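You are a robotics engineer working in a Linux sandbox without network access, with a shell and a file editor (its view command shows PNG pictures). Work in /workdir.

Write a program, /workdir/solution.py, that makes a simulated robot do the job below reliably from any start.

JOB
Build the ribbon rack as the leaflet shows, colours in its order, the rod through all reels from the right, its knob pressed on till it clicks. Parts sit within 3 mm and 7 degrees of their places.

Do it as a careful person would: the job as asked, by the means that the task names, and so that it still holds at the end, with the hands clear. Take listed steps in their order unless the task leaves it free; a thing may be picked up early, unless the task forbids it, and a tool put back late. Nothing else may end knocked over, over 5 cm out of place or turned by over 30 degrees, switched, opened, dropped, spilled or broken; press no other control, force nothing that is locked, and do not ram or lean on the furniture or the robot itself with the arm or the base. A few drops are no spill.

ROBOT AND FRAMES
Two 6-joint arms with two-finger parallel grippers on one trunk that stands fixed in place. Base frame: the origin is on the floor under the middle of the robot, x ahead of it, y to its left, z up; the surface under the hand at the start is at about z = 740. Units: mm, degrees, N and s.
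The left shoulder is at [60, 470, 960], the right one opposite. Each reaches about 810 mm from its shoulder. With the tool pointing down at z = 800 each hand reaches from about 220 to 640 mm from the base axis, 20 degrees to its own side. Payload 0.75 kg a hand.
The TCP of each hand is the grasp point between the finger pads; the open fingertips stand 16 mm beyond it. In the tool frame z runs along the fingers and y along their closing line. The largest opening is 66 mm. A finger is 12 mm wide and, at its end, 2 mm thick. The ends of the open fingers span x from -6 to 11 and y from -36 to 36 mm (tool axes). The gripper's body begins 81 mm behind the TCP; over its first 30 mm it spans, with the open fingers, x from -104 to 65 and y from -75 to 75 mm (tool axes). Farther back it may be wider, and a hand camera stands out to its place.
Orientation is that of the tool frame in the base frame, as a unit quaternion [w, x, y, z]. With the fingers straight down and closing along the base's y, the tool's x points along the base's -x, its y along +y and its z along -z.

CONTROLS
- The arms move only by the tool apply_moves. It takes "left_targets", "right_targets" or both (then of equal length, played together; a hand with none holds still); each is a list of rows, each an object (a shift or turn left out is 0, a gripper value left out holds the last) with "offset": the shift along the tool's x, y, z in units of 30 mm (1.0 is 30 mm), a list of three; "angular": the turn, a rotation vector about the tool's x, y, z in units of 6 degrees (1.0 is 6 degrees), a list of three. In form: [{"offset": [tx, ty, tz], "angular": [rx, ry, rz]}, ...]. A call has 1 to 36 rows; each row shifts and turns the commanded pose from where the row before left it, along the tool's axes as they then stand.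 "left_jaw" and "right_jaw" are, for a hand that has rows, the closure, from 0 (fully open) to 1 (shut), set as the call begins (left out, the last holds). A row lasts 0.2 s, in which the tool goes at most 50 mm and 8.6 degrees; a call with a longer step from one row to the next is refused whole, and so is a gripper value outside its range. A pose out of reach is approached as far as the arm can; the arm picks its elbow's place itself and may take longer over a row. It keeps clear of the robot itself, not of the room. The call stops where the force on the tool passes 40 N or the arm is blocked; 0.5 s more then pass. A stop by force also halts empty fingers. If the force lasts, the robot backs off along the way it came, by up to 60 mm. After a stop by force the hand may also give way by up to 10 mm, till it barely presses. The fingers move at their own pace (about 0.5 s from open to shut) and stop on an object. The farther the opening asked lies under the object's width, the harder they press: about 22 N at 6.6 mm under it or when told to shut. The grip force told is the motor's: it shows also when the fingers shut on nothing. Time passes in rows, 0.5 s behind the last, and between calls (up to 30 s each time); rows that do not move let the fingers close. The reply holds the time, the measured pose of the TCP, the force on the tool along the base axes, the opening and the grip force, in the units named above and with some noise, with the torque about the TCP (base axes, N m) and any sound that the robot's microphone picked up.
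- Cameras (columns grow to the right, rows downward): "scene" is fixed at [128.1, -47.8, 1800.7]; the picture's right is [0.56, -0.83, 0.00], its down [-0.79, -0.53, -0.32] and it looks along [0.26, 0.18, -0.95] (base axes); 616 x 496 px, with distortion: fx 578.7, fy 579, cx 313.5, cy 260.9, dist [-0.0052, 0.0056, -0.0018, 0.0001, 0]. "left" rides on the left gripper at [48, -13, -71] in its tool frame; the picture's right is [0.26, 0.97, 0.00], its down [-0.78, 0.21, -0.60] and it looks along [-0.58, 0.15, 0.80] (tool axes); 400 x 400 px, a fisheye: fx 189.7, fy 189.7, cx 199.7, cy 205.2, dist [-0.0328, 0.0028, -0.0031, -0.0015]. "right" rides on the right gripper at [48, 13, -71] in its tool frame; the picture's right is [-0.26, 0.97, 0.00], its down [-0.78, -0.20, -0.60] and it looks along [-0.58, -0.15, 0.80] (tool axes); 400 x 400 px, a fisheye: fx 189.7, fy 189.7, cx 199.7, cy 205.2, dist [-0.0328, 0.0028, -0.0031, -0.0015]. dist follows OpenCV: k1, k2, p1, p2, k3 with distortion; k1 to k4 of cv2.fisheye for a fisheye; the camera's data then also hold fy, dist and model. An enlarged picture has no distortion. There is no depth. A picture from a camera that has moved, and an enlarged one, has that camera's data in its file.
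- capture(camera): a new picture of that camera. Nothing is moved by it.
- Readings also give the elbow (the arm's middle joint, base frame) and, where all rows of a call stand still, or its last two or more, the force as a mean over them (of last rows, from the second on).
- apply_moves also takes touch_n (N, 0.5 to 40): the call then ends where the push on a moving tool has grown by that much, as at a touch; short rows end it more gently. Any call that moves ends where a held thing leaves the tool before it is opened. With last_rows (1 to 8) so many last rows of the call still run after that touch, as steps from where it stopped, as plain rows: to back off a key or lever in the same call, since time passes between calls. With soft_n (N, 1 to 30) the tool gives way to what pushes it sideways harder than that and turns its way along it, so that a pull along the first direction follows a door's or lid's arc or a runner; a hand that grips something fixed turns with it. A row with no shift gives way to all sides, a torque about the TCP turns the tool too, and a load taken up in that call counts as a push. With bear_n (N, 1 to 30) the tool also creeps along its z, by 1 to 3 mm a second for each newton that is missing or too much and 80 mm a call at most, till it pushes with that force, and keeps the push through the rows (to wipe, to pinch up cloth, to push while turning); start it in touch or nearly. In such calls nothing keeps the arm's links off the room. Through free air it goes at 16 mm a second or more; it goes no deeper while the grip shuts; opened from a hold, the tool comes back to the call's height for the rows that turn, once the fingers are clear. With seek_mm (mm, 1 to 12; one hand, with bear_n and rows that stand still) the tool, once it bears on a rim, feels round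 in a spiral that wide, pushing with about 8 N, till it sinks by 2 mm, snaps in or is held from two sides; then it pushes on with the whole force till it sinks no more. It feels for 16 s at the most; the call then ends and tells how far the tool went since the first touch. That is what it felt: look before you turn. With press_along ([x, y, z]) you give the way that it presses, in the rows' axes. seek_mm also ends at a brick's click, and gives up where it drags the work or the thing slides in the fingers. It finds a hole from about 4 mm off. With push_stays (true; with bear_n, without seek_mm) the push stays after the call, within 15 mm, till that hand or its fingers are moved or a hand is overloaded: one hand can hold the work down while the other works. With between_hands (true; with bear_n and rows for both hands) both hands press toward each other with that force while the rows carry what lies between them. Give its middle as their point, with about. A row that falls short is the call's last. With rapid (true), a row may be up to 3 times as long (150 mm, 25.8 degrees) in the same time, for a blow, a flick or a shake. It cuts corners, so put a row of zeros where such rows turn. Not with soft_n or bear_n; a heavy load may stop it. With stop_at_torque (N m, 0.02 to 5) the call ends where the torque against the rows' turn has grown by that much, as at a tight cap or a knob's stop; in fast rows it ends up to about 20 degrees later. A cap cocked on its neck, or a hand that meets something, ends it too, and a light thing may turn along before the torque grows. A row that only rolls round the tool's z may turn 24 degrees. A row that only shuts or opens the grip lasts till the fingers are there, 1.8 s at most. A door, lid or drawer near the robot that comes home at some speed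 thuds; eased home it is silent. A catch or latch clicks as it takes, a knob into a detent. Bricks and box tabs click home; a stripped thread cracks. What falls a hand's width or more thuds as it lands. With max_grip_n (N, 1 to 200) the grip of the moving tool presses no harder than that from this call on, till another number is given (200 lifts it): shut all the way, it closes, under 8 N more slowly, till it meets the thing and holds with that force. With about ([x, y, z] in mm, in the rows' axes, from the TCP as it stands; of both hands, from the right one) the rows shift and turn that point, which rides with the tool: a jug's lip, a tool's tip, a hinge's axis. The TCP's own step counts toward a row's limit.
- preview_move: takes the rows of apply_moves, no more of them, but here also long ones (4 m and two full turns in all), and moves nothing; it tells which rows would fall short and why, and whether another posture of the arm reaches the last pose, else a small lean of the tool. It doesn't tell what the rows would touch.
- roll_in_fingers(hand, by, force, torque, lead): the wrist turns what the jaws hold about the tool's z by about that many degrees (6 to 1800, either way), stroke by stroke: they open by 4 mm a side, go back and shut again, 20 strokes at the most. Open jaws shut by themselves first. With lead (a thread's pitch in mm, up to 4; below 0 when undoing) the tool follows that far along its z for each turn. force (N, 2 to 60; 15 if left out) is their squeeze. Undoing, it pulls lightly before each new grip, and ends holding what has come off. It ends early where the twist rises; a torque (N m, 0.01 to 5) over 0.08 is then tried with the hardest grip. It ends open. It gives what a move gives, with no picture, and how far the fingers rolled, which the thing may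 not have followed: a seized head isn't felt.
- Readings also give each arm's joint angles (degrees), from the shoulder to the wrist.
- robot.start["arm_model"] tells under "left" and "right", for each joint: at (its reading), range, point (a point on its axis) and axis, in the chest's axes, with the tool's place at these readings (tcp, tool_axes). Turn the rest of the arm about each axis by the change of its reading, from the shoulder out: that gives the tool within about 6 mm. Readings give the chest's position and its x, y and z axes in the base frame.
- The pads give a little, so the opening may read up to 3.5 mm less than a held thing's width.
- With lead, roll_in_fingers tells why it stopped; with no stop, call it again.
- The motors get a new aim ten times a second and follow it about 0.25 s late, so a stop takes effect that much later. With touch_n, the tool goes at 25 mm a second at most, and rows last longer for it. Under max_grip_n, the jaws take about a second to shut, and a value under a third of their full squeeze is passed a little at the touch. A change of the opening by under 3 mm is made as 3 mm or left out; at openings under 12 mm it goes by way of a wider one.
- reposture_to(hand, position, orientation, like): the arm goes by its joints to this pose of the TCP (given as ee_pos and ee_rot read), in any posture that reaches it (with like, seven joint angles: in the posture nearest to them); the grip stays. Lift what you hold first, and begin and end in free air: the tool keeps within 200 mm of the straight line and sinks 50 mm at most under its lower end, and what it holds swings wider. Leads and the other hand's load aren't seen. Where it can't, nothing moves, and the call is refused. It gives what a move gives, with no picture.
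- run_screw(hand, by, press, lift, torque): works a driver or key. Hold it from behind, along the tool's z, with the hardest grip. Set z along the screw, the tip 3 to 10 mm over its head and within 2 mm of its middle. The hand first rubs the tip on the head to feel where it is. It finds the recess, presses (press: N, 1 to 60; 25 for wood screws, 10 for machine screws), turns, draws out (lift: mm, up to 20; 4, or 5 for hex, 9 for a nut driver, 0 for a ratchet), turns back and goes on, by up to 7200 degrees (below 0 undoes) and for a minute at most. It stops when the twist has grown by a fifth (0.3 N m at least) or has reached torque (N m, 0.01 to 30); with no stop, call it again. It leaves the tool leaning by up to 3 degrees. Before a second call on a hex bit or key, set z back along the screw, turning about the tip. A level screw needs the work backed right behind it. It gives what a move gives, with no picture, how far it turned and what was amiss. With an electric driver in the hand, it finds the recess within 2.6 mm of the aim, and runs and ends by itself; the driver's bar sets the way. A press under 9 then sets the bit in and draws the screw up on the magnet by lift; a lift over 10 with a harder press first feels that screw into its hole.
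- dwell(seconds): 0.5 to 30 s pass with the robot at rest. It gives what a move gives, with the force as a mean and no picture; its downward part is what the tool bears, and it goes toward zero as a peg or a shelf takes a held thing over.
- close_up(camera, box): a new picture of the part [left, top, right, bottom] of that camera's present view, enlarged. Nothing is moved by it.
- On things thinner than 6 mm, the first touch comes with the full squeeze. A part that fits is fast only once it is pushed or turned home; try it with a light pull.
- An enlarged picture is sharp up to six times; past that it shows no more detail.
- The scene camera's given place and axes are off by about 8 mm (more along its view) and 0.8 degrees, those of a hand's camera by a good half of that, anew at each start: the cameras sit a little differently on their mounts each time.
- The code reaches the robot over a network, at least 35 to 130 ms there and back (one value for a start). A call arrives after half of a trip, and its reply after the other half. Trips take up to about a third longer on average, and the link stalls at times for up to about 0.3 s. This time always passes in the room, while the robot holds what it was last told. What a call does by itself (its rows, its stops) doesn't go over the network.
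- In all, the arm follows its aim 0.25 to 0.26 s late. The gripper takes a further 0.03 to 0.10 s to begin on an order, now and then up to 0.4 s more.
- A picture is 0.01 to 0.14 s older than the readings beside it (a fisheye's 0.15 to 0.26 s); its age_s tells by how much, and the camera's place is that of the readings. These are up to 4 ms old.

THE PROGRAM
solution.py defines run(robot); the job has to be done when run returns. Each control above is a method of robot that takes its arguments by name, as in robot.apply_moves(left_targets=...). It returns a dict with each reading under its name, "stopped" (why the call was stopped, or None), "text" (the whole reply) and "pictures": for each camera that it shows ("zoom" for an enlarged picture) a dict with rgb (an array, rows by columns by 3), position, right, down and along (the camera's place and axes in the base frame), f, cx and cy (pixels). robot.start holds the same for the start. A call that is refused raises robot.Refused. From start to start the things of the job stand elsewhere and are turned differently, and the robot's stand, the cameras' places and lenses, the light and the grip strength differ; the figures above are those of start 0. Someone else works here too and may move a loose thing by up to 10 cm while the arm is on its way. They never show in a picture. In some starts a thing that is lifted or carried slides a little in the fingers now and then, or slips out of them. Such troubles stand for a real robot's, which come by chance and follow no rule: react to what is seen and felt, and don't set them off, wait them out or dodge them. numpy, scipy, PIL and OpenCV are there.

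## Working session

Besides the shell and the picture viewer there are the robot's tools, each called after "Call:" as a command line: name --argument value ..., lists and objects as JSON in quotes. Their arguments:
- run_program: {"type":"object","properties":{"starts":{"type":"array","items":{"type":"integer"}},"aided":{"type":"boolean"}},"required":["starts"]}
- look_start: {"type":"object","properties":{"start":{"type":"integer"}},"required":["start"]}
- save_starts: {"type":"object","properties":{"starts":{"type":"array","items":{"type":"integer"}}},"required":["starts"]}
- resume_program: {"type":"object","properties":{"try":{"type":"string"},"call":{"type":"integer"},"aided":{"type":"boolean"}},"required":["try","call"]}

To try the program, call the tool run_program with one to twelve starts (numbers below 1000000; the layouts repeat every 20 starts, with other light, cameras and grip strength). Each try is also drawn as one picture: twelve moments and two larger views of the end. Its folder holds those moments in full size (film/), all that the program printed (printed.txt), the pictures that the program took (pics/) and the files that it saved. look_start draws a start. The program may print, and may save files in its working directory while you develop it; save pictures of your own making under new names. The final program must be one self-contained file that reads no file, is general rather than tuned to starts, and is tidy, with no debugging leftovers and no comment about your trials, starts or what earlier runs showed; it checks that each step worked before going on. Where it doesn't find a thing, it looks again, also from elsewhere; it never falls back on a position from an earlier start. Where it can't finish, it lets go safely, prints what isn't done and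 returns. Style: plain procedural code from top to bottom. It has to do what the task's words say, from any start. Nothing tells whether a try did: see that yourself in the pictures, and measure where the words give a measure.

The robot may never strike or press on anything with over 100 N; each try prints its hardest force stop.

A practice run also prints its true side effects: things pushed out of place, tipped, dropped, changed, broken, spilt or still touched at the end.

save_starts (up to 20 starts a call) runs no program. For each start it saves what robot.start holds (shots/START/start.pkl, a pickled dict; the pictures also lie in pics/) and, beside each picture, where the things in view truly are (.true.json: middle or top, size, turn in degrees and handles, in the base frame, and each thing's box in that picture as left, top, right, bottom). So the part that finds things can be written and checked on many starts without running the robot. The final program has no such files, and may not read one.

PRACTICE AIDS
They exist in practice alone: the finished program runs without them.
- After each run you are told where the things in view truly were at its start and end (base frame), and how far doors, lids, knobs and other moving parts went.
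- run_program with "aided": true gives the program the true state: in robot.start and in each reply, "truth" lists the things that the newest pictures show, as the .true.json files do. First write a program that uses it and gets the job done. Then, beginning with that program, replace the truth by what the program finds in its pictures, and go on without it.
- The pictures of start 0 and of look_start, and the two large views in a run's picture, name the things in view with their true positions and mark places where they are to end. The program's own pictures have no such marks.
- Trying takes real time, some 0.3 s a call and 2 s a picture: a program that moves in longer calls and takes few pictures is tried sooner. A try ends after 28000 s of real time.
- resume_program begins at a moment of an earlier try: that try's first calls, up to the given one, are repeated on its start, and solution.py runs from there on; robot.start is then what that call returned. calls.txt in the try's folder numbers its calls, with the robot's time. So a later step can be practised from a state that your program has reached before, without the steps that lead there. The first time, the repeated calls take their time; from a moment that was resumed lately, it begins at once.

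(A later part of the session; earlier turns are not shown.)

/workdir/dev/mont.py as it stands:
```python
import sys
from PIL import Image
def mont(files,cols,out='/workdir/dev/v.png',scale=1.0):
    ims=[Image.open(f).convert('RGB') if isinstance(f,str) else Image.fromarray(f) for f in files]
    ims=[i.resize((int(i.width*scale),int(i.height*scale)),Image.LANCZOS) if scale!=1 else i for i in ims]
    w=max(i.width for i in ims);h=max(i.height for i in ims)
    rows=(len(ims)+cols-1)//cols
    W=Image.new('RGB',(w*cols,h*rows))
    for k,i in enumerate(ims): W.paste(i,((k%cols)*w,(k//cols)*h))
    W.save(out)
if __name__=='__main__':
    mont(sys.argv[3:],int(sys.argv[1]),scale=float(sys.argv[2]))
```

Call:
run_program --starts '[1,5,8,9,13,16,17,19]' --aided true

```text
start 1: the program ran to its end; ended at 144 s after 38 calls; force stops 0; side effects: none; picture: runs/021_start1/film.png
truly, at the start (base frame, mm): ribbon rack base middle [331.0, -23.0, 752.0], turned 168.0 degrees; rack end middle [518.0, 297.0, 784.0], turned -109.0 degrees; rack divider middle [505.0, 259.0, 783.0], turned -109.0 degrees; rack divider middle [491.0, 221.0, 783.0], turned -109.0 degrees; rack divider middle [478.0, 184.0, 783.0], turned -109.0 degrees; rack divider middle [465.0, 146.0, 783.0], turned -109.0 degrees; rack end middle [452.0, 108.0, 784.0], turned -109.0 degrees; red satin reel middle [297.0, 277.0, 778.0], turned 100.0 degrees; yellow satin reel middle [269.0, 437.0, 778.0], turned 100.0 degrees; green satin reel middle [307.0, 224.0, 778.0], turned 100.0 degrees; blue satin reel middle [279.0, 384.0, 778.0], turned 100.0 degrees; purple satin reel middle [288.0, 331.0, 778.0], turned 100.0 degrees; reel rod middle [371.0, -322.0, 760.0],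 turned -20.0 degrees; guide bar middle [332.0, -263.0, 762.0], turned -109.0 degrees; rod knob middle [306.0, 129.0, 750.0], turned -157.0 degrees; slotted stand middle [485.0, 202.0, 750.0], turned -109.0 degrees
truly, at the end (base frame, mm): ribbon rack base middle [331.0, -23.0, 752.0], turned 168.0 degrees; rack end middle [518.0, 297.0, 784.0], turned -109.0 degrees; rack divider middle [505.0, 259.0, 783.0], turned -109.0 degrees; rack divider middle [491.0, 221.0, 783.0], turned -109.0 degrees; rack divider middle [478.0, 184.0, 783.0], turned -109.0 degrees; rack divider middle [465.0, 146.0, 783.0], turned -109.0 degrees; rack end middle [452.0, 108.0, 784.0], turned -109.0 degrees; red satin reel middle [297.0, 277.0, 778.0], turned 100.0 degrees; yellow satin reel middle [269.0, 437.0, 778.0], turned 100.0 degrees; green satin reel middle [307.0, 224.0, 778.0], turned 100.0 degrees; blue satin reel middle [279.0, 384.0, 778.0], turned 100.0 degrees; purple satin reel middle [288.0, 331.0, 778.0], turned 100.0 degrees; reel rod middle [371.0, -322.0, 760.0], turned -20.0 degrees; guide bar middle [332.0, -263.0, 762.0], turned -109.0 degrees; rod knob middle [306.0, 129.0, 750.0], turned -157.0 degrees; reel cradle middle [288.0, 331.0, 747.0], turned -80.0 degrees
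TROUBLE Trouble('no camera shows the base') 38

start 5: the program ran to its end; ended at 129 s after 31 calls; force stops 0; side effects: none; picture: runs/021_start5/film.png
truly, at the start (base frame, mm): ribbon rack base middle [449.0, -22.0, 752.0], turned 100.0 degrees; rack end middle [542.0, 344.0, 784.0], turned -81.0 degrees; rack divider middle [549.0, 305.0, 783.0], turned -81.0 degrees; rack divider middle [555.0, 265.0, 783.0], turned -81.0 degrees; rack divider middle [561.0, 226.0, 783.0], turned -81.0 degrees; rack divider middle [568.0, 187.0, 783.0], turned -81.0 degrees; rack end middle [574.0, 147.0, 784.0], turned -81.0 degrees; red satin reel middle [382.0, 274.0, 778.0], turned 75.0 degrees; yellow satin reel middle [423.0, 431.0, 778.0], turned 75.0 degrees; green satin reel middle [368.0, 222.0, 778.0], turned 76.0 degrees; blue satin reel middle [409.0, 378.0, 778.0], turned 75.0 degrees; purple satin reel middle [396.0, 326.0, 778.0], turned 75.0 degrees; reel rod middle [444.0, -322.0, 760.0], turned -1.0 degrees; guide bar middle [384.0, -335.0, 762.0], turned -90.0 degrees; rod knob middle [303.0, 102.0, 750.0], turned 42.0 degrees; reel cradle middle [396.0, 326.0, 747.0], turned -105.0 degrees
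truly, at the end (base frame, mm): ribbon rack base middle [449.0, -22.0, 752.0], turned 100.0 degrees; rack end middle [542.0, 344.0, 784.0], turned -81.0 degrees; rack divider middle [549.0, 305.0, 783.0], turned -81.0 degrees; rack divider middle [555.0, 265.0, 783.0], turned -81.0 degrees; rack divider middle [561.0, 226.0, 783.0], turned -81.0 degrees; rack divider middle [568.0, 187.0, 783.0], turned -81.0 degrees; rack end middle [574.0, 147.0, 784.0], turned -81.0 degrees; red satin reel middle [382.0, 274.0, 778.0], turned 75.0 degrees; yellow satin reel middle [423.0, 431.0, 778.0], turned 75.0 degrees; green satin reel middle [368.0, 222.0, 778.0], turned 76.0 degrees; blue satin reel middle [409.0, 378.0, 778.0], turned 75.0 degrees; purple satin reel middle [396.0, 326.0, 778.0], turned 75.0 degrees; reel rod middle [444.0, -322.0, 760.0], turned -1.0 degrees; guide bar middle [384.0, -335.0, 762.0], turned -90.0 degrees; rod knob middle [303.0, 102.0, 750.0], turned 42.0 degrees; reel cradle middle [396.0, 326.0, 747.0], turned -105.0 degrees
TROUBLE Trouble('no camera shows the leaflet') 31

start 8: the program ran to its end; ended at 39 s after 18 calls; force stops 0; side effects: none; picture: runs/021_start8/film.png
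truly, at the start (base frame, mm): ribbon rack base middle [482.0, -3.0, 752.0], turned -77.0 degrees; rack end middle [455.0, 400.0, 784.0], turned -93.0 degrees; rack divider middle [453.0, 360.0, 783.0], turned -93.0 degrees; rack divider middle [451.0, 320.0, 783.0], turned -93.0 degrees; rack divider middle [448.0, 280.0, 783.0], turned -93.0 degrees; rack divider middle [446.0, 240.0, 783.0], turned -93.0 degrees; rack end middle [444.0, 200.0, 784.0], turned -93.0 degrees; red satin reel middle [301.0, 101.0, 778.0], turned 96.0 degrees; yellow satin reel middle [286.0, 262.0, 778.0], turned 95.0 degrees; green satin reel middle [306.0, 47.0, 778.0], turned 96.0 degrees; blue satin reel middle [291.0, 208.0, 778.0], turned 95.0 degrees; purple satin reel middle [296.0, 155.0, 778.0], turned 95.0 degrees; reel rod middle [395.0, -376.0, 760.0], turned -16.0 degrees; guide bar middle [438.0, -203.0, 746.0], turned 153.0 degrees; rod knob middle [224.0, -87.0, 750.0], turned 75.0 degrees; reel cradle middle [296.0, 155.0, 747.0], turned -85.0 degrees
truly, at the end (base frame, mm): ribbon rack base middle [482.0, -3.0, 752.0], turned -77.0 degrees; rack end middle [455.0, 400.0, 784.0], turned -93.0 degrees; rack divider middle [453.0, 360.0, 783.0], turned -93.0 degrees; rack divider middle [451.0, 320.0, 783.0], turned -93.0 degrees; rack divider middle [448.0, 280.0, 783.0], turned -93.0 degrees; rack divider middle [446.0, 240.0, 783.0], turned -93.0 degrees; rack end middle [444.0, 200.0, 784.0], turned -93.0 degrees; red satin reel middle [301.0, 101.0, 778.0], turned 96.0 degrees; yellow satin reel middle [286.0, 262.0, 778.0], turned 95.0 degrees; green satin reel middle [306.0, 47.0, 778.0], turned 96.0 degrees; blue satin reel middle [291.0, 208.0, 778.0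], turned 95.0 degrees; purple satin reel middle [296.0, 155.0, 778.0], turned 95.0 degrees; reel rod middle [395.0, -376.0, 760.0], turned -16.0 degrees; guide bar middle [438.0, -203.0, 746.0], turned 153.0 degrees; rod knob middle [224.0, -87.0, 750.0], turned 75.0 degrees; rod rest middle [362.0, -381.0, 751.0], turned -105.0 degrees
ok 18

start 9: the program ran to its end; ended at 240 s after 64 calls; force stops 0; side effects: none; picture: runs/021_start9/film.png
truly, at the start (base frame, mm): ribbon rack base middle [420.0, -39.0, 752.0], turned 121.0 degrees; rack end middle [585.0, 368.0, 784.0], turned -97.0 degrees; rack divider middle [580.0, 328.0, 783.0], turned -97.0 degrees; rack divider middle [575.0, 289.0, 783.0], turned -97.0 degrees; rack divider middle [570.0, 249.0, 783.0], turned -97.0 degrees; rack divider middle [565.0, 209.0, 783.0], turned -97.0 degrees; rack end middle [560.0, 170.0, 784.0], turned -97.0 degrees; red satin reel middle [330.0, 240.0, 778.0], turned 83.0 degrees; yellow satin reel middle [350.0, 401.0, 778.0], turned 83.0 degrees; green satin reel middle [323.0, 186.0, 778.0], turned 83.0 degrees; blue satin reel middle [343.0, 347.0, 778.0], turned 83.0 degrees; purple satin reel middle [336.0, 293.0, 778.0], turned 83.0 degrees; reel rod middle [444.0, -340.0, 760.0], turned -28.0 degrees; guide bar middle [384.0, -325.0, 762.0], turned -117.0 degrees; rod knob middle [459.0, 107.0, 750.0], turned 82.0 degrees; rod rest middle [411.0, -338.0, 751.0], turned -117.0 degrees
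truly, at the end (base frame, mm): ribbon rack base middle [420.0, -39.0, 752.0], turned 121.0 degrees; rack end middle [585.0, 368.0, 784.0], turned -97.0 degrees; rack divider middle [580.0, 328.0, 783.0], turned -97.0 degrees; rack divider middle [575.0, 289.0, 783.0], turned -97.0 degrees; rack divider middle [570.0, 249.0, 783.0], turned -97.0 degrees; rack divider middle [565.0, 209.0, 783.0], turned -97.0 degrees; rack end middle [560.0, 170.0, 784.0], turned -97.0 degrees; red satin reel middle [330.0, 240.0, 778.0], turned 83.0 degrees; yellow satin reel middle [350.0, 401.0, 778.0], turned 83.0 degrees; green satin reel middle [323.0, 186.0, 778.0], turned 83.0 degrees; blue satin reel middle [343.0, 347.0, 778.0], turned 83.0 degrees; purple satin reel middle [336.0, 293.0, 778.0], turned 83.0 degrees; reel rod middle [444.0, -340.0, 760.0], turned -28.0 degrees; guide bar middle [384.0, -325.0, 762.0], turned -117.0 degrees; rod knob middle [459.0, 107.0, 750.0], turned 82.0 degrees; reel cradle middle [336.0, 293.0, 747.0], turned -97.0 degrees
ok 64

start 13: the program ran to its end; ended at 40 s after 18 calls; force stops 0; side effects: none; picture: runs/021_start13/film.png
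truly, at the start (base frame, mm): ribbon rack base middle [386.0, 114.0, 752.0], turned 1.0 degrees; rack end middle [413.0, 487.0, 784.0], turned -84.0 degrees; rack divider middle [417.0, 447.0, 783.0], turned -84.0 degrees; rack divider middle [421.0, 407.0, 783.0], turned -84.0 degrees; rack divider middle [425.0, 367.0, 783.0], turned -84.0 degrees; rack divider middle [429.0, 327.0, 783.0], turned -84.0 degrees; rack end middle [433.0, 287.0, 784.0], turned -84.0 degrees; red satin reel middle [233.0, 278.0, 778.0], turned 81.0 degrees; yellow satin reel middle [259.0, 438.0, 778.0], turned 81.0 degrees; green satin reel middle [224.0, 224.0, 778.0], turned 81.0 degrees; blue satin reel middle [250.0, 384.0, 778.0], turned 81.0 degrees; purple satin reel middle [242.0, 331.0, 778.0], turned 81.0 degrees; reel rod middle [360.0, -223.0, 760.0], turned -19.0 degrees; guide bar middle [320.0, -81.0, 746.0], turned 179.0 degrees; rod knob middle [240.0, 107.0, 750.0], turned -102.0 degrees; slotted stand middle [423.0, 387.0, 750.0], turned -84.0 degrees
truly, at the end (base frame, mm): ribbon rack base middle [386.0, 114.0, 752.0], turned 1.0 degrees; rack end middle [413.0, 487.0, 784.0], turned -84.0 degrees; rack divider middle [417.0, 447.0, 783.0], turned -84.0 degrees; rack divider middle [421.0, 407.0, 783.0], turned -84.0 degrees; rack divider middle [425.0, 367.0, 783.0], turned -84.0 degrees; rack divider middle [429.0, 327.0, 783.0], turned -84.0 degrees; rack end middle [433.0, 287.0, 784.0], turned -84.0 degrees; red satin reel middle [233.0, 278.0, 778.0], turned 81.0 degrees; yellow satin reel middle [259.0, 438.0, 778.0], turned 81.0 degrees; green satin reel middle [224.0, 224.0, 778.0], turned 81.0 degrees; blue satin reel middle [250.0, 384.0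, 778.0], turned 81.0 degrees; purple satin reel middle [242.0, 331.0, 778.0], turned 81.0 degrees; reel rod middle [360.0, -223.0, 760.0], turned -19.0 degrees; guide bar middle [320.0, -81.0, 746.0], turned 179.0 degrees; rod knob middle [240.0, 107.0, 750.0], turned -102.0 degrees; reel cradle middle [242.0, 331.0, 747.0], turned -99.0 degrees
ok 18

start 16: the program ran to its end; ended at 43 s after 18 calls; force stops 0; side effects: none; picture: runs/021_start16/film.png
truly, at the start (base frame, mm): ribbon rack base middle [495.0, -59.0, 752.0], turned -111.0 degrees; rack end middle [545.0, 309.0, 784.0], turned -98.0 degrees; rack divider middle [540.0, 269.0, 783.0], turned -98.0 degrees; rack divider middle [535.0, 230.0, 783.0], turned -98.0 degrees; rack divider middle [529.0, 190.0, 783.0], turned -98.0 degrees; rack divider middle [524.0, 150.0, 783.0], turned -98.0 degrees; rack end middle [519.0, 111.0, 784.0], turned -98.0 degrees; red satin reel middle [413.0, 242.0, 778.0], turned 89.0 degrees; yellow satin reel middle [415.0, 404.0, 778.0], turned 89.0 degrees; green satin reel middle [412.0, 188.0, 778.0], turned 89.0 degrees; blue satin reel middle [414.0, 350.0, 778.0], turned 89.0 degrees; purple satin reel middle [413.0, 296.0, 778.0], turned 89.0 degrees; reel rod middle [337.0, -229.0, 760.0], turned -18.0 degrees; guide bar middle [415.0, -393.0, 746.0], turned 90.0 degrees; rod knob middle [346.0, 142.0, 750.0], turned 68.0 degrees; rod rest middle [304.0, -233.0, 751.0], turned -107.0 degrees
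truly, at the end (base frame, mm): ribbon rack base middle [495.0, -59.0, 752.0], turned -111.0 degrees; rack end middle [545.0, 309.0, 784.0], turned -98.0 degrees; rack divider middle [540.0, 269.0, 783.0], turned -98.0 degrees; rack divider middle [535.0, 230.0, 783.0], turned -98.0 degrees; rack divider middle [529.0, 190.0, 783.0], turned -98.0 degrees; rack divider middle [524.0, 150.0, 783.0], turned -98.0 degrees; rack end middle [519.0, 111.0, 784.0], turned -98.0 degrees; red satin reel middle [413.0, 242.0, 778.0], turned 89.0 degrees; yellow satin reel middle [415.0, 404.0, 778.0], turned 89.0 degrees; green satin reel middle [412.0, 188.0, 778.0], turned 89.0 degrees; blue satin reel middle [414.0, 350.0, 778.0], turned 89.0 degrees; purple satin reel middle [413.0, 296.0, 778.0], turned 89.0 degrees; reel rod middle [337.0, -229.0, 760.0], turned -18.0 degrees; guide bar middle [415.0, -393.0, 746.0], turned 90.0 degrees; rod knob middle [346.0, 142.0, 750.0], turned 68.0 degrees; reel cradle middle [413.0, 296.0, 747.0], turned -91.0 degrees
ok 18

start 17: the program ran to its end; ended at 41 s after 18 calls; force stops 0; side effects: none; picture: runs/021_start17/film.png
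truly, at the start (base frame, mm): ribbon rack base middle [515.0, 30.0, 752.0], turned -95.0 degrees; rack end middle [510.0, 385.0, 784.0], turned -96.0 degrees; rack divider middle [506.0, 345.0, 783.0], turned -96.0 degrees; rack divider middle [502.0, 305.0, 783.0], turned -96.0 degrees; rack divider middle [498.0, 265.0, 783.0], turned -96.0 degrees; rack divider middle [494.0, 225.0, 783.0], turned -96.0 degrees; rack end middle [490.0, 185.0, 784.0], turned -96.0 degrees; red satin reel middle [307.0, 293.0, 778.0], turned 82.0 degrees; yellow satin reel middle [330.0, 453.0, 778.0], turned 82.0 degrees; green satin reel middle [300.0, 240.0, 778.0], turned 82.0 degrees; blue satin reel middle [322.0, 400.0, 778.0], turned 82.0 degrees; purple satin reel middle [315.0, 346.0, 778.0], turned 82.0 degrees; reel rod middle [493.0, -198.0, 760.0], turned 7.0 degrees; guide bar middle [406.0, -177.0, 762.0], turned 98.0 degrees; rod knob middle [307.0, 40.0, 750.0], turned -19.0 degrees; reel cradle middle [315.0, 346.0, 747.0], turned -98.0 degrees
truly, at the end (base frame, mm): ribbon rack base middle [515.0, 30.0, 752.0], turned -95.0 degrees; rack end middle [510.0, 385.0, 784.0], turned -96.0 degrees; rack divider middle [506.0, 345.0, 783.0], turned -96.0 degrees; rack divider middle [502.0, 305.0, 783.0], turned -96.0 degrees; rack divider middle [498.0, 265.0, 783.0], turned -96.0 degrees; rack divider middle [494.0, 225.0, 783.0], turned -96.0 degrees; rack end middle [490.0, 185.0, 784.0], turned -96.0 degrees; red satin reel middle [307.0, 293.0, 778.0], turned 82.0 degrees; yellow satin reel middle [330.0, 453.0, 778.0], turned 82.0 degrees; green satin reel middle [300.0, 240.0, 778.0], turned 82.0 degrees; blue satin reel middle [322.0, 400.0, 778.0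], turned 82.0 degrees; purple satin reel middle [315.0, 346.0, 778.0], turned 82.0 degrees; reel rod middle [493.0, -198.0, 760.0], turned 7.0 degrees; guide bar middle [406.0, -177.0, 762.0], turned 98.0 degrees; rod knob middle [307.0, 40.0, 750.0], turned -19.0 degrees; reel cradle middle [315.0, 346.0, 747.0], turned -98.0 degrees
ok 18

start 19: the program ran to its end; ended at 40 s after 18 calls; force stops 0; side effects: none; picture: runs/021_start19/film.png
truly, at the start (base frame, mm): ribbon rack base middle [456.0, -60.0, 752.0], turned -102.0 degrees; rack end middle [507.0, 333.0, 784.0], turned -117.0 degrees; rack divider middle [489.0, 297.0, 783.0], turned -117.0 degrees; rack divider middle [471.0, 262.0, 783.0], turned -117.0 degrees; rack divider middle [452.0, 226.0, 783.0], turned -117.0 degrees; rack divider middle [434.0, 190.0, 783.0], turned -117.0 degrees; rack end middle [416.0, 155.0, 784.0], turned -117.0 degrees; red satin reel middle [273.0, 241.0, 778.0], turned 96.0 degrees; yellow satin reel middle [256.0, 402.0, 778.0], turned 96.0 degrees; green satin reel middle [279.0, 187.0, 778.0], turned 96.0 degrees; blue satin reel middle [262.0, 349.0, 778.0], turned 96.0 degrees; purple satin reel middle [267.0, 295.0, 778.0], turned 96.0 degrees; reel rod middle [290.0, -284.0, 760.0], turned 6.0 degrees; guide bar middle [232.0, -304.0, 762.0], turned -83.0 degrees; rod knob middle [314.0, 53.0, 750.0], turned 30.0 degrees; reel cradle middle [267.0, 295.0, 747.0], turned -84.0 degrees
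truly, at the end (base frame, mm): ribbon rack base middle [456.0, -60.0, 752.0], turned -102.0 degrees; rack end middle [507.0, 333.0, 784.0], turned -117.0 degrees; rack divider middle [489.0, 297.0, 783.0], turned -117.0 degrees; rack divider middle [471.0, 262.0, 783.0], turned -117.0 degrees; rack divider middle [452.0, 226.0, 783.0], turned -117.0 degrees; rack divider middle [434.0, 190.0, 783.0], turned -117.0 degrees; rack end middle [416.0, 155.0, 784.0], turned -117.0 degrees; red satin reel middle [273.0, 241.0, 778.0], turned 96.0 degrees; yellow satin reel middle [256.0, 402.0, 778.0], turned 96.0 degrees; green satin reel middle [279.0, 187.0, 778.0], turned 96.0 degrees; blue satin reel middle [262.0, 349.0, 778.0], turned 96.0 degrees; purple satin reel middle [267.0, 295.0, 778.0], turned 96.0 degrees; reel rod middle [290.0, -284.0, 760.0], turned 6.0 degrees; guide bar middle [232.0, -304.0, 762.0], turned -83.0 degrees; rod knob middle [314.0, 53.0, 750.0], turned 30.0 degrees; rod rest middle [262.0, -301.0, 751.0], turned -83.0 degrees
ok 18
```

```bash
cd /workdir/runs; for s in 8 13 16 17 19 9; do echo == $s; grep -B1 FOUND 021_start$s/log.txt | grep -v '^--' | sed -e 's/sd \[.*//; s/chg.*//; s/up.*//' | paste - - | awk '{print $1,$3,$4,$6,$8,$10,"|",$14,$15,$16,$17,$18,$19,$20}'; done; head -12 021_start1/log.txt | cut -c1-150;  head -12 021_start5/log.txt | cut -c1-150; cd ../dev; python3 mont.py 4 0.75 ../runs/021_start1/pics/00[4-8]*.png ../runs/021_start5/pics/00[4-8]*.png
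```

```text
== 8
[6] scene leaflet 238 0.83 4.8 | scene [638. 19.6 740.5] yaw -93.0 
[8] scene base 942 0.68 4.3 | scene [491.3 -3.8 740. ] yaw -75.6
[10] scene stand 1690 0.61 3.4 | scene [448.5 304.6 740. ] yaw -92.3
[12] scene cradle 2045 0.69 0.6 | scene [299.3 155.1 740.1] yaw 96.2 
[14] scene rest 604 0.69 0.8 | scene [ 372.6 -379.8 740. ] yaw
[16] scene bar 313 0.79 0.2 | scene [ 446.1 -200.7 746. ] yaw
[18] scene knob 117 0.62 0.1 | scene [230.3 -87.8 750. ] yaw -75.5
== 13
[6] scene leaflet 238 0.79 0.7 | scene [556.7 50.4 740.7] yaw -78.3 
[8] scene base 911 0.72 0.7 | scene [389.1 111. 740. ] yaw 1.1
[10] scene stand 1687 0.61 0.7 | scene [422.8 382.2 740. ] yaw -84.2
[12] scene cradle 1892 0.74 3.9 | scene [241.4 324.6 740.1] yaw 81.0 
[14] scene rest 602 0.71 0.2 | scene [ 328.1 -233.1 740. ] yaw
[16] scene bar 411 0.69 0.7 | scene [320.7 -87.1 746.1] yaw 178.9 
[18] scene knob 116 0.70 0.1 | scene [239.7 101. 749.9] yaw -127.5 
== 16
[6] scene leaflet 238 0.84 0.5 | scene [635. -73.3 739.8] yaw -83.7 
[8] scene base 957 0.74 11.8 | scene [485.7 -61.9 739.9] yaw -110.8 
[10] scene stand 1387 0.63 1.4 | scene [522.9 207.4 739.9] yaw -97.1 
[12] scene cradle 1512 0.72 0.7 | scene [402.5 293.1 740.1] yaw 89.6 
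[14] scene rest 515 0.65 1.3 | scene [ 299. -238.4 740. ] yaw
[16] scene bar 313 0.83 0.1 | scene [ 411.5 -398.8 746. ] yaw
[18] scene knob 121 0.74 0.1 | scene [337.8 136.5 750. ] yaw -81.4
== 17
[6] scene leaflet 238 0.85 0.9 | scene [613.6 -92.8 739.5] yaw -86.5 
[8] scene base 904 0.76 0.8 | scene [500.8 25.3 740. ] yaw -95.3
[10] scene stand 1685 0.61 0.0 | scene [486.9 279.9 740. ] yaw -95.8
[12] scene cradle 1850 0.72 0.3 | scene [302.2 340.2 740. ] yaw 81.8
[14] scene rest 608 0.65 0.5 | scene [ 450.4 -220.8 740. ] yaw
[16] scene bar 310 0.79 0.7 | scene [ 389.6 -183.9 762. ] yaw
[18] scene knob 117 0.65 0.1 | scene [291.8 33.7 750. ] yaw -128.1
== 19
[6] scene leaflet 238 0.85 1.1 | scene [606.9 120.8 739.4] yaw -92.7 
[8] scene base 904 0.76 2.2 | scene [458.4 -44.1 740. ] yaw -102.7
[10] scene stand 1604 0.61 0.6 | scene [467.2 256.6 740. ] yaw -117.3
[12] scene cradle 1862 0.71 1.7 | scene [276.7 306.2 740. ] yaw 95.4
[14] scene rest 624 0.63 3.0 | scene [ 264.3 -290.6 740. ] yaw
[16] scene bar 302 0.85 0.2 | scene [ 233.6 -294.4 762. ] yaw
[18] scene knob 117 0.61 0.1 | scene [319.3 61.6 750. ] yaw -101.7
== 9
[6] scene leaflet 229 0.77 5.4 | scene [602.4 -72.4 738.8] yaw -97.4 
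[8] scene base 1002 0.62 18.4 | scene [412. -24. 739.9] yaw 121.1 
[10] scene stand 1415 0.65 1.7 | scene [563.1 285.6 739.9] yaw -96.5 
[12] scene cradle 1683 0.67 2.2 | scene [325.4 307.3 740. ] yaw 83.6
[37] right rest 307 0.60 5.6 | right [ 407.7 -361.8 740. ] yaw
[61] right bar 295 0.75 1.2 | right [ 374. -336.6 762. ] yaw
[64] scene knob 121 0.71 0.2 | scene [449.8 120.7 750. ] yaw -156.4
[2] FIND leaflet
[3]   travel left at [ 213.8  529.3 1057.4] miss [1.27 0.71 2.58] [ 0.06 -0.34  0.08] room 76 w 65.9 2.8s
[4]   travel right at [ 215.2 -529.4 1059.5] miss [-0.17 -0.54  0.5 ] [ 0.21 -0.15 -0.3 ] room 76 w 65.9 2.9s
[5]   likely 1008 [(0.76, [600.0, -10.0, 740.0], -98), (0.63, [610.0, -20.0, 740.0], -98), (0.54, [590.0, 0.0, 740.0], -98)] 1.1s
[6]   match scene leaflet n 190 m 0.80 odd 2.9 chg [-23.98 -16.25  13.39   0.95   0.4    1.08] sd [0.53 0.32 0.34 0.14 0.05 0.06] 0.9s
[6]   match scene leaflet n 190 m 0.81 odd 3.1 chg [-32.45 -27.54  13.39   0.94   0.4    1.08] sd [0.52 0.32 0.34 0.14 0.05 0.06] 0.1s
[6]   match scene leaflet n 190 m 0.81 odd 2.7 chg [-15.43  -4.95  13.39   0.94   0.4    1.08] sd [0.52 0.32 0.34 0.14 0.05 0.06] 0.1s
[6]   match scene leaflet n 190 m 0.81 odd 3.1 chg [-32.45 -27.54  13.39   0.94   0.4    1.08] sd [0.52 0.32 0.34 0.14 0.05 0.06] 0.1s
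[6] FOUND leaflet scene [584.2  15.9 741.2] yaw -96.9 up [-0.01  0.01  1.  ]
[6] FIND base
[7]   likely 0 [] 0.0s
[8]   travel left at [288.5 -30.7 931.4] miss [0.76 1.3  0.8 ] [-0.24 -0.05  0.19] room 32 w 65.9 4.0s
[2] FIND leaflet
[3]   travel left at [ 214.8  529.  1061.2] miss [ 0.3   1.05 -1.23] [ 0.33 -0.52  0.19] room 76 w 66.0 2.2s
[4]   travel right at [ 214.4 -530.8 1059.8] miss [0.65 0.82 0.19] [ 0.07 -0.25 -0.08] room 76 w 66.0 3.0s
[5]   likely 991 [(0.17, [760.0, -40.0, 740.0], -86), (0.17, [730.0, 90.0, 740.0], -86), (0.15, [730.0, 180.0, 740.0], -78)] 1.3s
[6]   travel left at [290.2 -29.5 931.5] miss [-0.98  0.12  0.68] [ 0.11  0.26 -0.1 ] room 32 w 66.0 4.4s
[7]   likely 0 [] 0.0s
[8]   travel left at [ 215.4  530.  1062.3] miss [-0.37 -0.01 -2.31] [ 0.02 -0.11  0.3 ] room 76 w 66.0 3.8s
[9]   travel right at [360.7 -80.8 932. ] miss [-1.43  0.2   0.2 ] [ 0.09 -0.02  0.01] room 102 w 66.0 4.4s
[10]   likely 3 [(0.01, [520.0, -50.0, 740.0], -114), (0.01, [520.0, -50.0, 740.0], -110), (0.01, [520.0, -50.0, 740.0], -106)] 0.0s
[11]   travel right at [ 216.3 -531.6 1060. ] miss [-1.29  1.63  0.  ] [ 0.11 -0.02 -0.08] room 76 w 66.0 3.6s
[12]   travel left at [359.6  79.5 931.6] miss [-0.4   1.13  0.57] [0.07 0.37 0.02] room 102 w 66.0 4.0s
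[13]   likely 20 [(0.01, [510.0, 60.0, 740.0], -70), (0.01, [520.0, 50.0, 740.0], -70), (0.01, [520.0, 50.0, 740.0], -66)] 0.1s
```

View /workdir/dev/v.png

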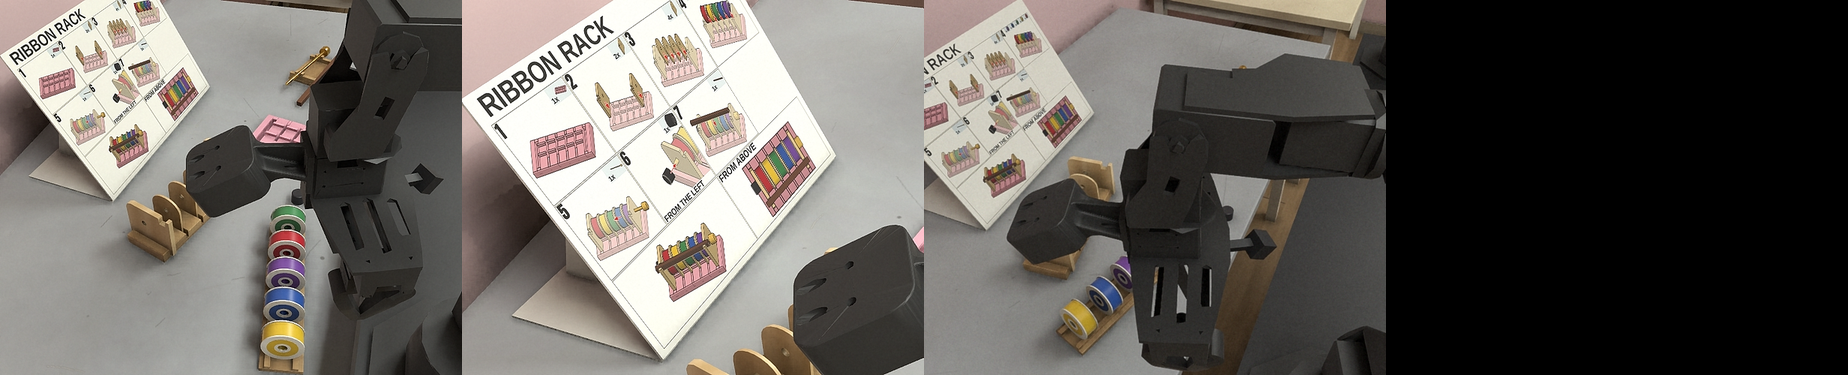

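```bash
cd /workdir/dev; grep -v travel ../runs/021_start1/log.txt | sed -n 8,60p | cut -c1-130; ls ../runs/021_start1/pics/*.png | wc -l; python3 mont.py 5 0.9 $(ls ../runs/021_start1/pics/*zoom.png | sed -n 3,17p)
```

```text
[6] FIND base
[7]   likely 0 [] 0.0s
[9]   likely 126 [(0.09, [420.0, 5.0, 740.0], 84), (0.08, [425.0, -10.0, 740.0], 72), (0.08, [430.0, -10.0, 740.0], 66)] 1.3s
[12]   likely 0 [] 0.0s
[15]   likely 0 [] 0.0s
[18]   likely 377 [(0.29, [395.0, -5.0, 740.0], 78), (0.28, [390.0, -5.0, 740.0], 78), (0.27, [385.0, -10.0, 740.0], 84)] 3.7s
[19]   match right base n 902 m 0.21 odd 7.7 chg [  2.7   20.31 -22.34   5.39  -2.58   3.65] sd [0.42 0.7  0.99 0.38 0.47 0.29] 1.
[19]   match right base n 901 m 0.21 odd 5.3 chg [ 13.13  12.29 -28.73   3.89   0.56   1.81] sd [0.48 0.63 0.95 0.39 0.52 0.3 ] 0.
[19]   match right base n 896 m 0.24 odd 6.3 chg [-20.18   8.78 -29.55   3.37  -0.15  -3.77] sd [0.47 0.69 1.12 0.38 0.45 0.26] 0.
[19]   match right base n 901 m 0.19 odd 7.2 chg [ -2.45  -7.17 -21.5   -4.33   2.57   3.9 ] sd [0.4  0.78 1.01 0.35 0.42 0.29] 1.
[19]   match right base n 900 m 0.16 odd 2.2 chg [  3.3  -15.82  -3.27  -2.58  -0.25   1.87] sd [0.5  0.65 0.91 0.37 0.46 0.31] 0.
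[19]   match right base n 905 m 0.19 odd 6.3 chg [ -9.18   2.59 -21.55  -4.2    3.05  -1.87] sd [0.38 0.76 0.99 0.35 0.42 0.29] 0.
[20]   match right base n 900 m 0.19 odd 0.3 chg [  5.97 -12.07   3.98   0.38   0.14   1.94] sd [0.39 0.53 1.03 0.44 0.43 0.25] 1.
[20]   match right base n 901 m 0.16 odd 6.0 chg [ -8.24 -20.64  -4.01  -2.25  -1.73  12.96] sd [0.59 0.82 1.24 0.44 0.49 0.32] 0.
[20]   match right base n 898 m 0.20 odd 3.8 chg [-1.59 -7.65 -0.96 -3.17  2.07 -2.63] sd [0.35 0.63 0.98 0.36 0.41 0.26] 0.6s
[20]   match right base n 909 m 0.22 odd 8.4 chg [ 30.02   2.13 -29.35   3.43  -1.11   2.9 ] sd [0.46 0.71 1.17 0.39 0.5  0.28] 0.
[20]   match right base n 902 m 0.14 odd 9.2 chg [ 12.16  12.66 -35.71   3.85   3.96   9.05] sd [0.76 0.9  1.49 0.54 0.55 0.32] 0.
[20]   match right base n 901 m 0.22 odd 0.7 chg [ 0.19 13.21  4.15 -0.21 -0.05 -4.12] sd [0.41 0.57 1.07 0.38 0.43 0.23] 0.6s
[21]   match right base n 769 m 0.05 odd 2.5 chg [ 17.66  -3.68 -15.07   3.06   0.74   7.29] sd [0.36 1.   1.2  0.63 0.82 0.47] 1.
[21]   match right base n 745 m 0.07 odd 5.3 chg [-23.61  -7.24 -16.9   -3.6   -1.23  12.95] sd [0.4  0.89 1.07 0.72 0.71 0.34] 0.
[21]   match right base n 779 m 0.05 odd 2.4 chg [ 16.76  -0.32 -15.16   3.02   1.57   6.08] sd [0.33 0.97 1.19 0.56 0.77 0.42] 0.
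[21]   match right base n 747 m 0.05 odd 4.1 chg [-11.59 -12.12 -15.3   -3.32  -1.1   11.29] sd [0.4  1.   1.24 0.8  0.77 0.43] 0.
[21]   match right base n 695 m 0.05 odd 1.2 chg [22.34 10.76  6.51 -0.4   2.17  2.83] sd [0.38 0.99 1.54 0.65 1.   0.45] 0.8s
[21]   match right base n 764 m 0.05 odd 4.3 chg [ -9.33  -8.05 -20.11  -3.58  -1.01  10.17] sd [0.4  1.02 1.26 0.71 0.77 0.49] 0.
[24]   likely 328 [(0.24, [425.0, -75.0, 740.0], -42), (0.24, [405.0, -50.0, 740.0], -66), (0.23, [405.0, -55.0, 740.0], -66)] 2.3
[25]   match left base n 837 m 0.09 odd 8.1 chg [-27.52 -27.14  -7.79  -3.35   0.11  17.  ] sd [1.57 0.83 1.71 0.77 0.56 0.41] 1.4
[25]   match left base n 890 m 0.08 odd 15.2 chg [  5.02  -5.88 -36.34   0.8    9.62 -16.45] sd [1.3  1.03 1.41 0.48 0.4  0.3 ] 0.
[25]   match left base n 886 m 0.05 odd 5.3 chg [ -2.74  -3.21 -35.26  -2.32   4.96  -0.68] sd [1.69 0.84 1.85 0.66 0.54 0.36] 0.6
[25]   match left base n 891 m 0.13 odd 32.4 chg [  5.01  -8.96 -17.53   4.32  -5.46  25.65] sd [1.3  0.75 1.17 0.45 0.36 0.31] 0.
[25]   match left base n 878 m 0.06 odd 1.1 chg [31.87 13.4  -3.3  -1.57 -1.4  -2.68] sd [1.04 0.61 1.36 0.59 0.47 0.27] 0.7s
[25]   match left base n 892 m 0.07 odd 4.4 chg [ -0.71   8.54 -17.01  -1.01  -3.63 -12.02] sd [1.18 0.81 1.37 0.61 0.6  0.3 ] 0.6
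[26]   match left base n 913 m 0.19 odd 11.6 chg [ -5.77   5.09 -36.49   2.25   0.2    0.06] sd [0.34 0.74 0.97 0.34 0.44 0.29] 1.
[26]   match left base n 908 m 0.17 odd 3.6 chg [ 10.31  13.72 -28.01   3.62  -2.45  -3.17] sd [0.39 0.72 0.91 0.31 0.43 0.3 ] 0.1
[26]   match left base n 902 m 0.20 odd 5.2 chg [-18.7   11.42 -27.65   4.34   0.33  -5.54] sd [0.54 1.03 1.23 0.34 0.42 0.31] 0.1
[26]   match left base n 899 m 0.17 odd 2.5 chg [ 23.57 -13.81  -8.96   0.22   2.62   1.35] sd [0.53 0.77 1.08 0.39 0.44 0.28] 0.1
[26]   match left base n 901 m 0.17 odd 2.7 chg [  9.12 -16.31 -12.87   0.02   1.11  -4.57] sd [0.45 0.7  0.97 0.35 0.4  0.26] 0.1
[26]   match left base n 906 m 0.18 odd 3.0 chg [  8.49 -11.16 -13.05   0.14   1.11  -4.66] sd [0.41 0.67 0.94 0.34 0.41 0.26] 0.1
[29]   likely 0 [] 0.0s
[32]   likely 0 [] 0.0s
[35]   likely 0 [] 0.0s
[38]   likely 0 [] 0.0s
[38] TROUBLE Trouble('no camera shows the base')
20
```

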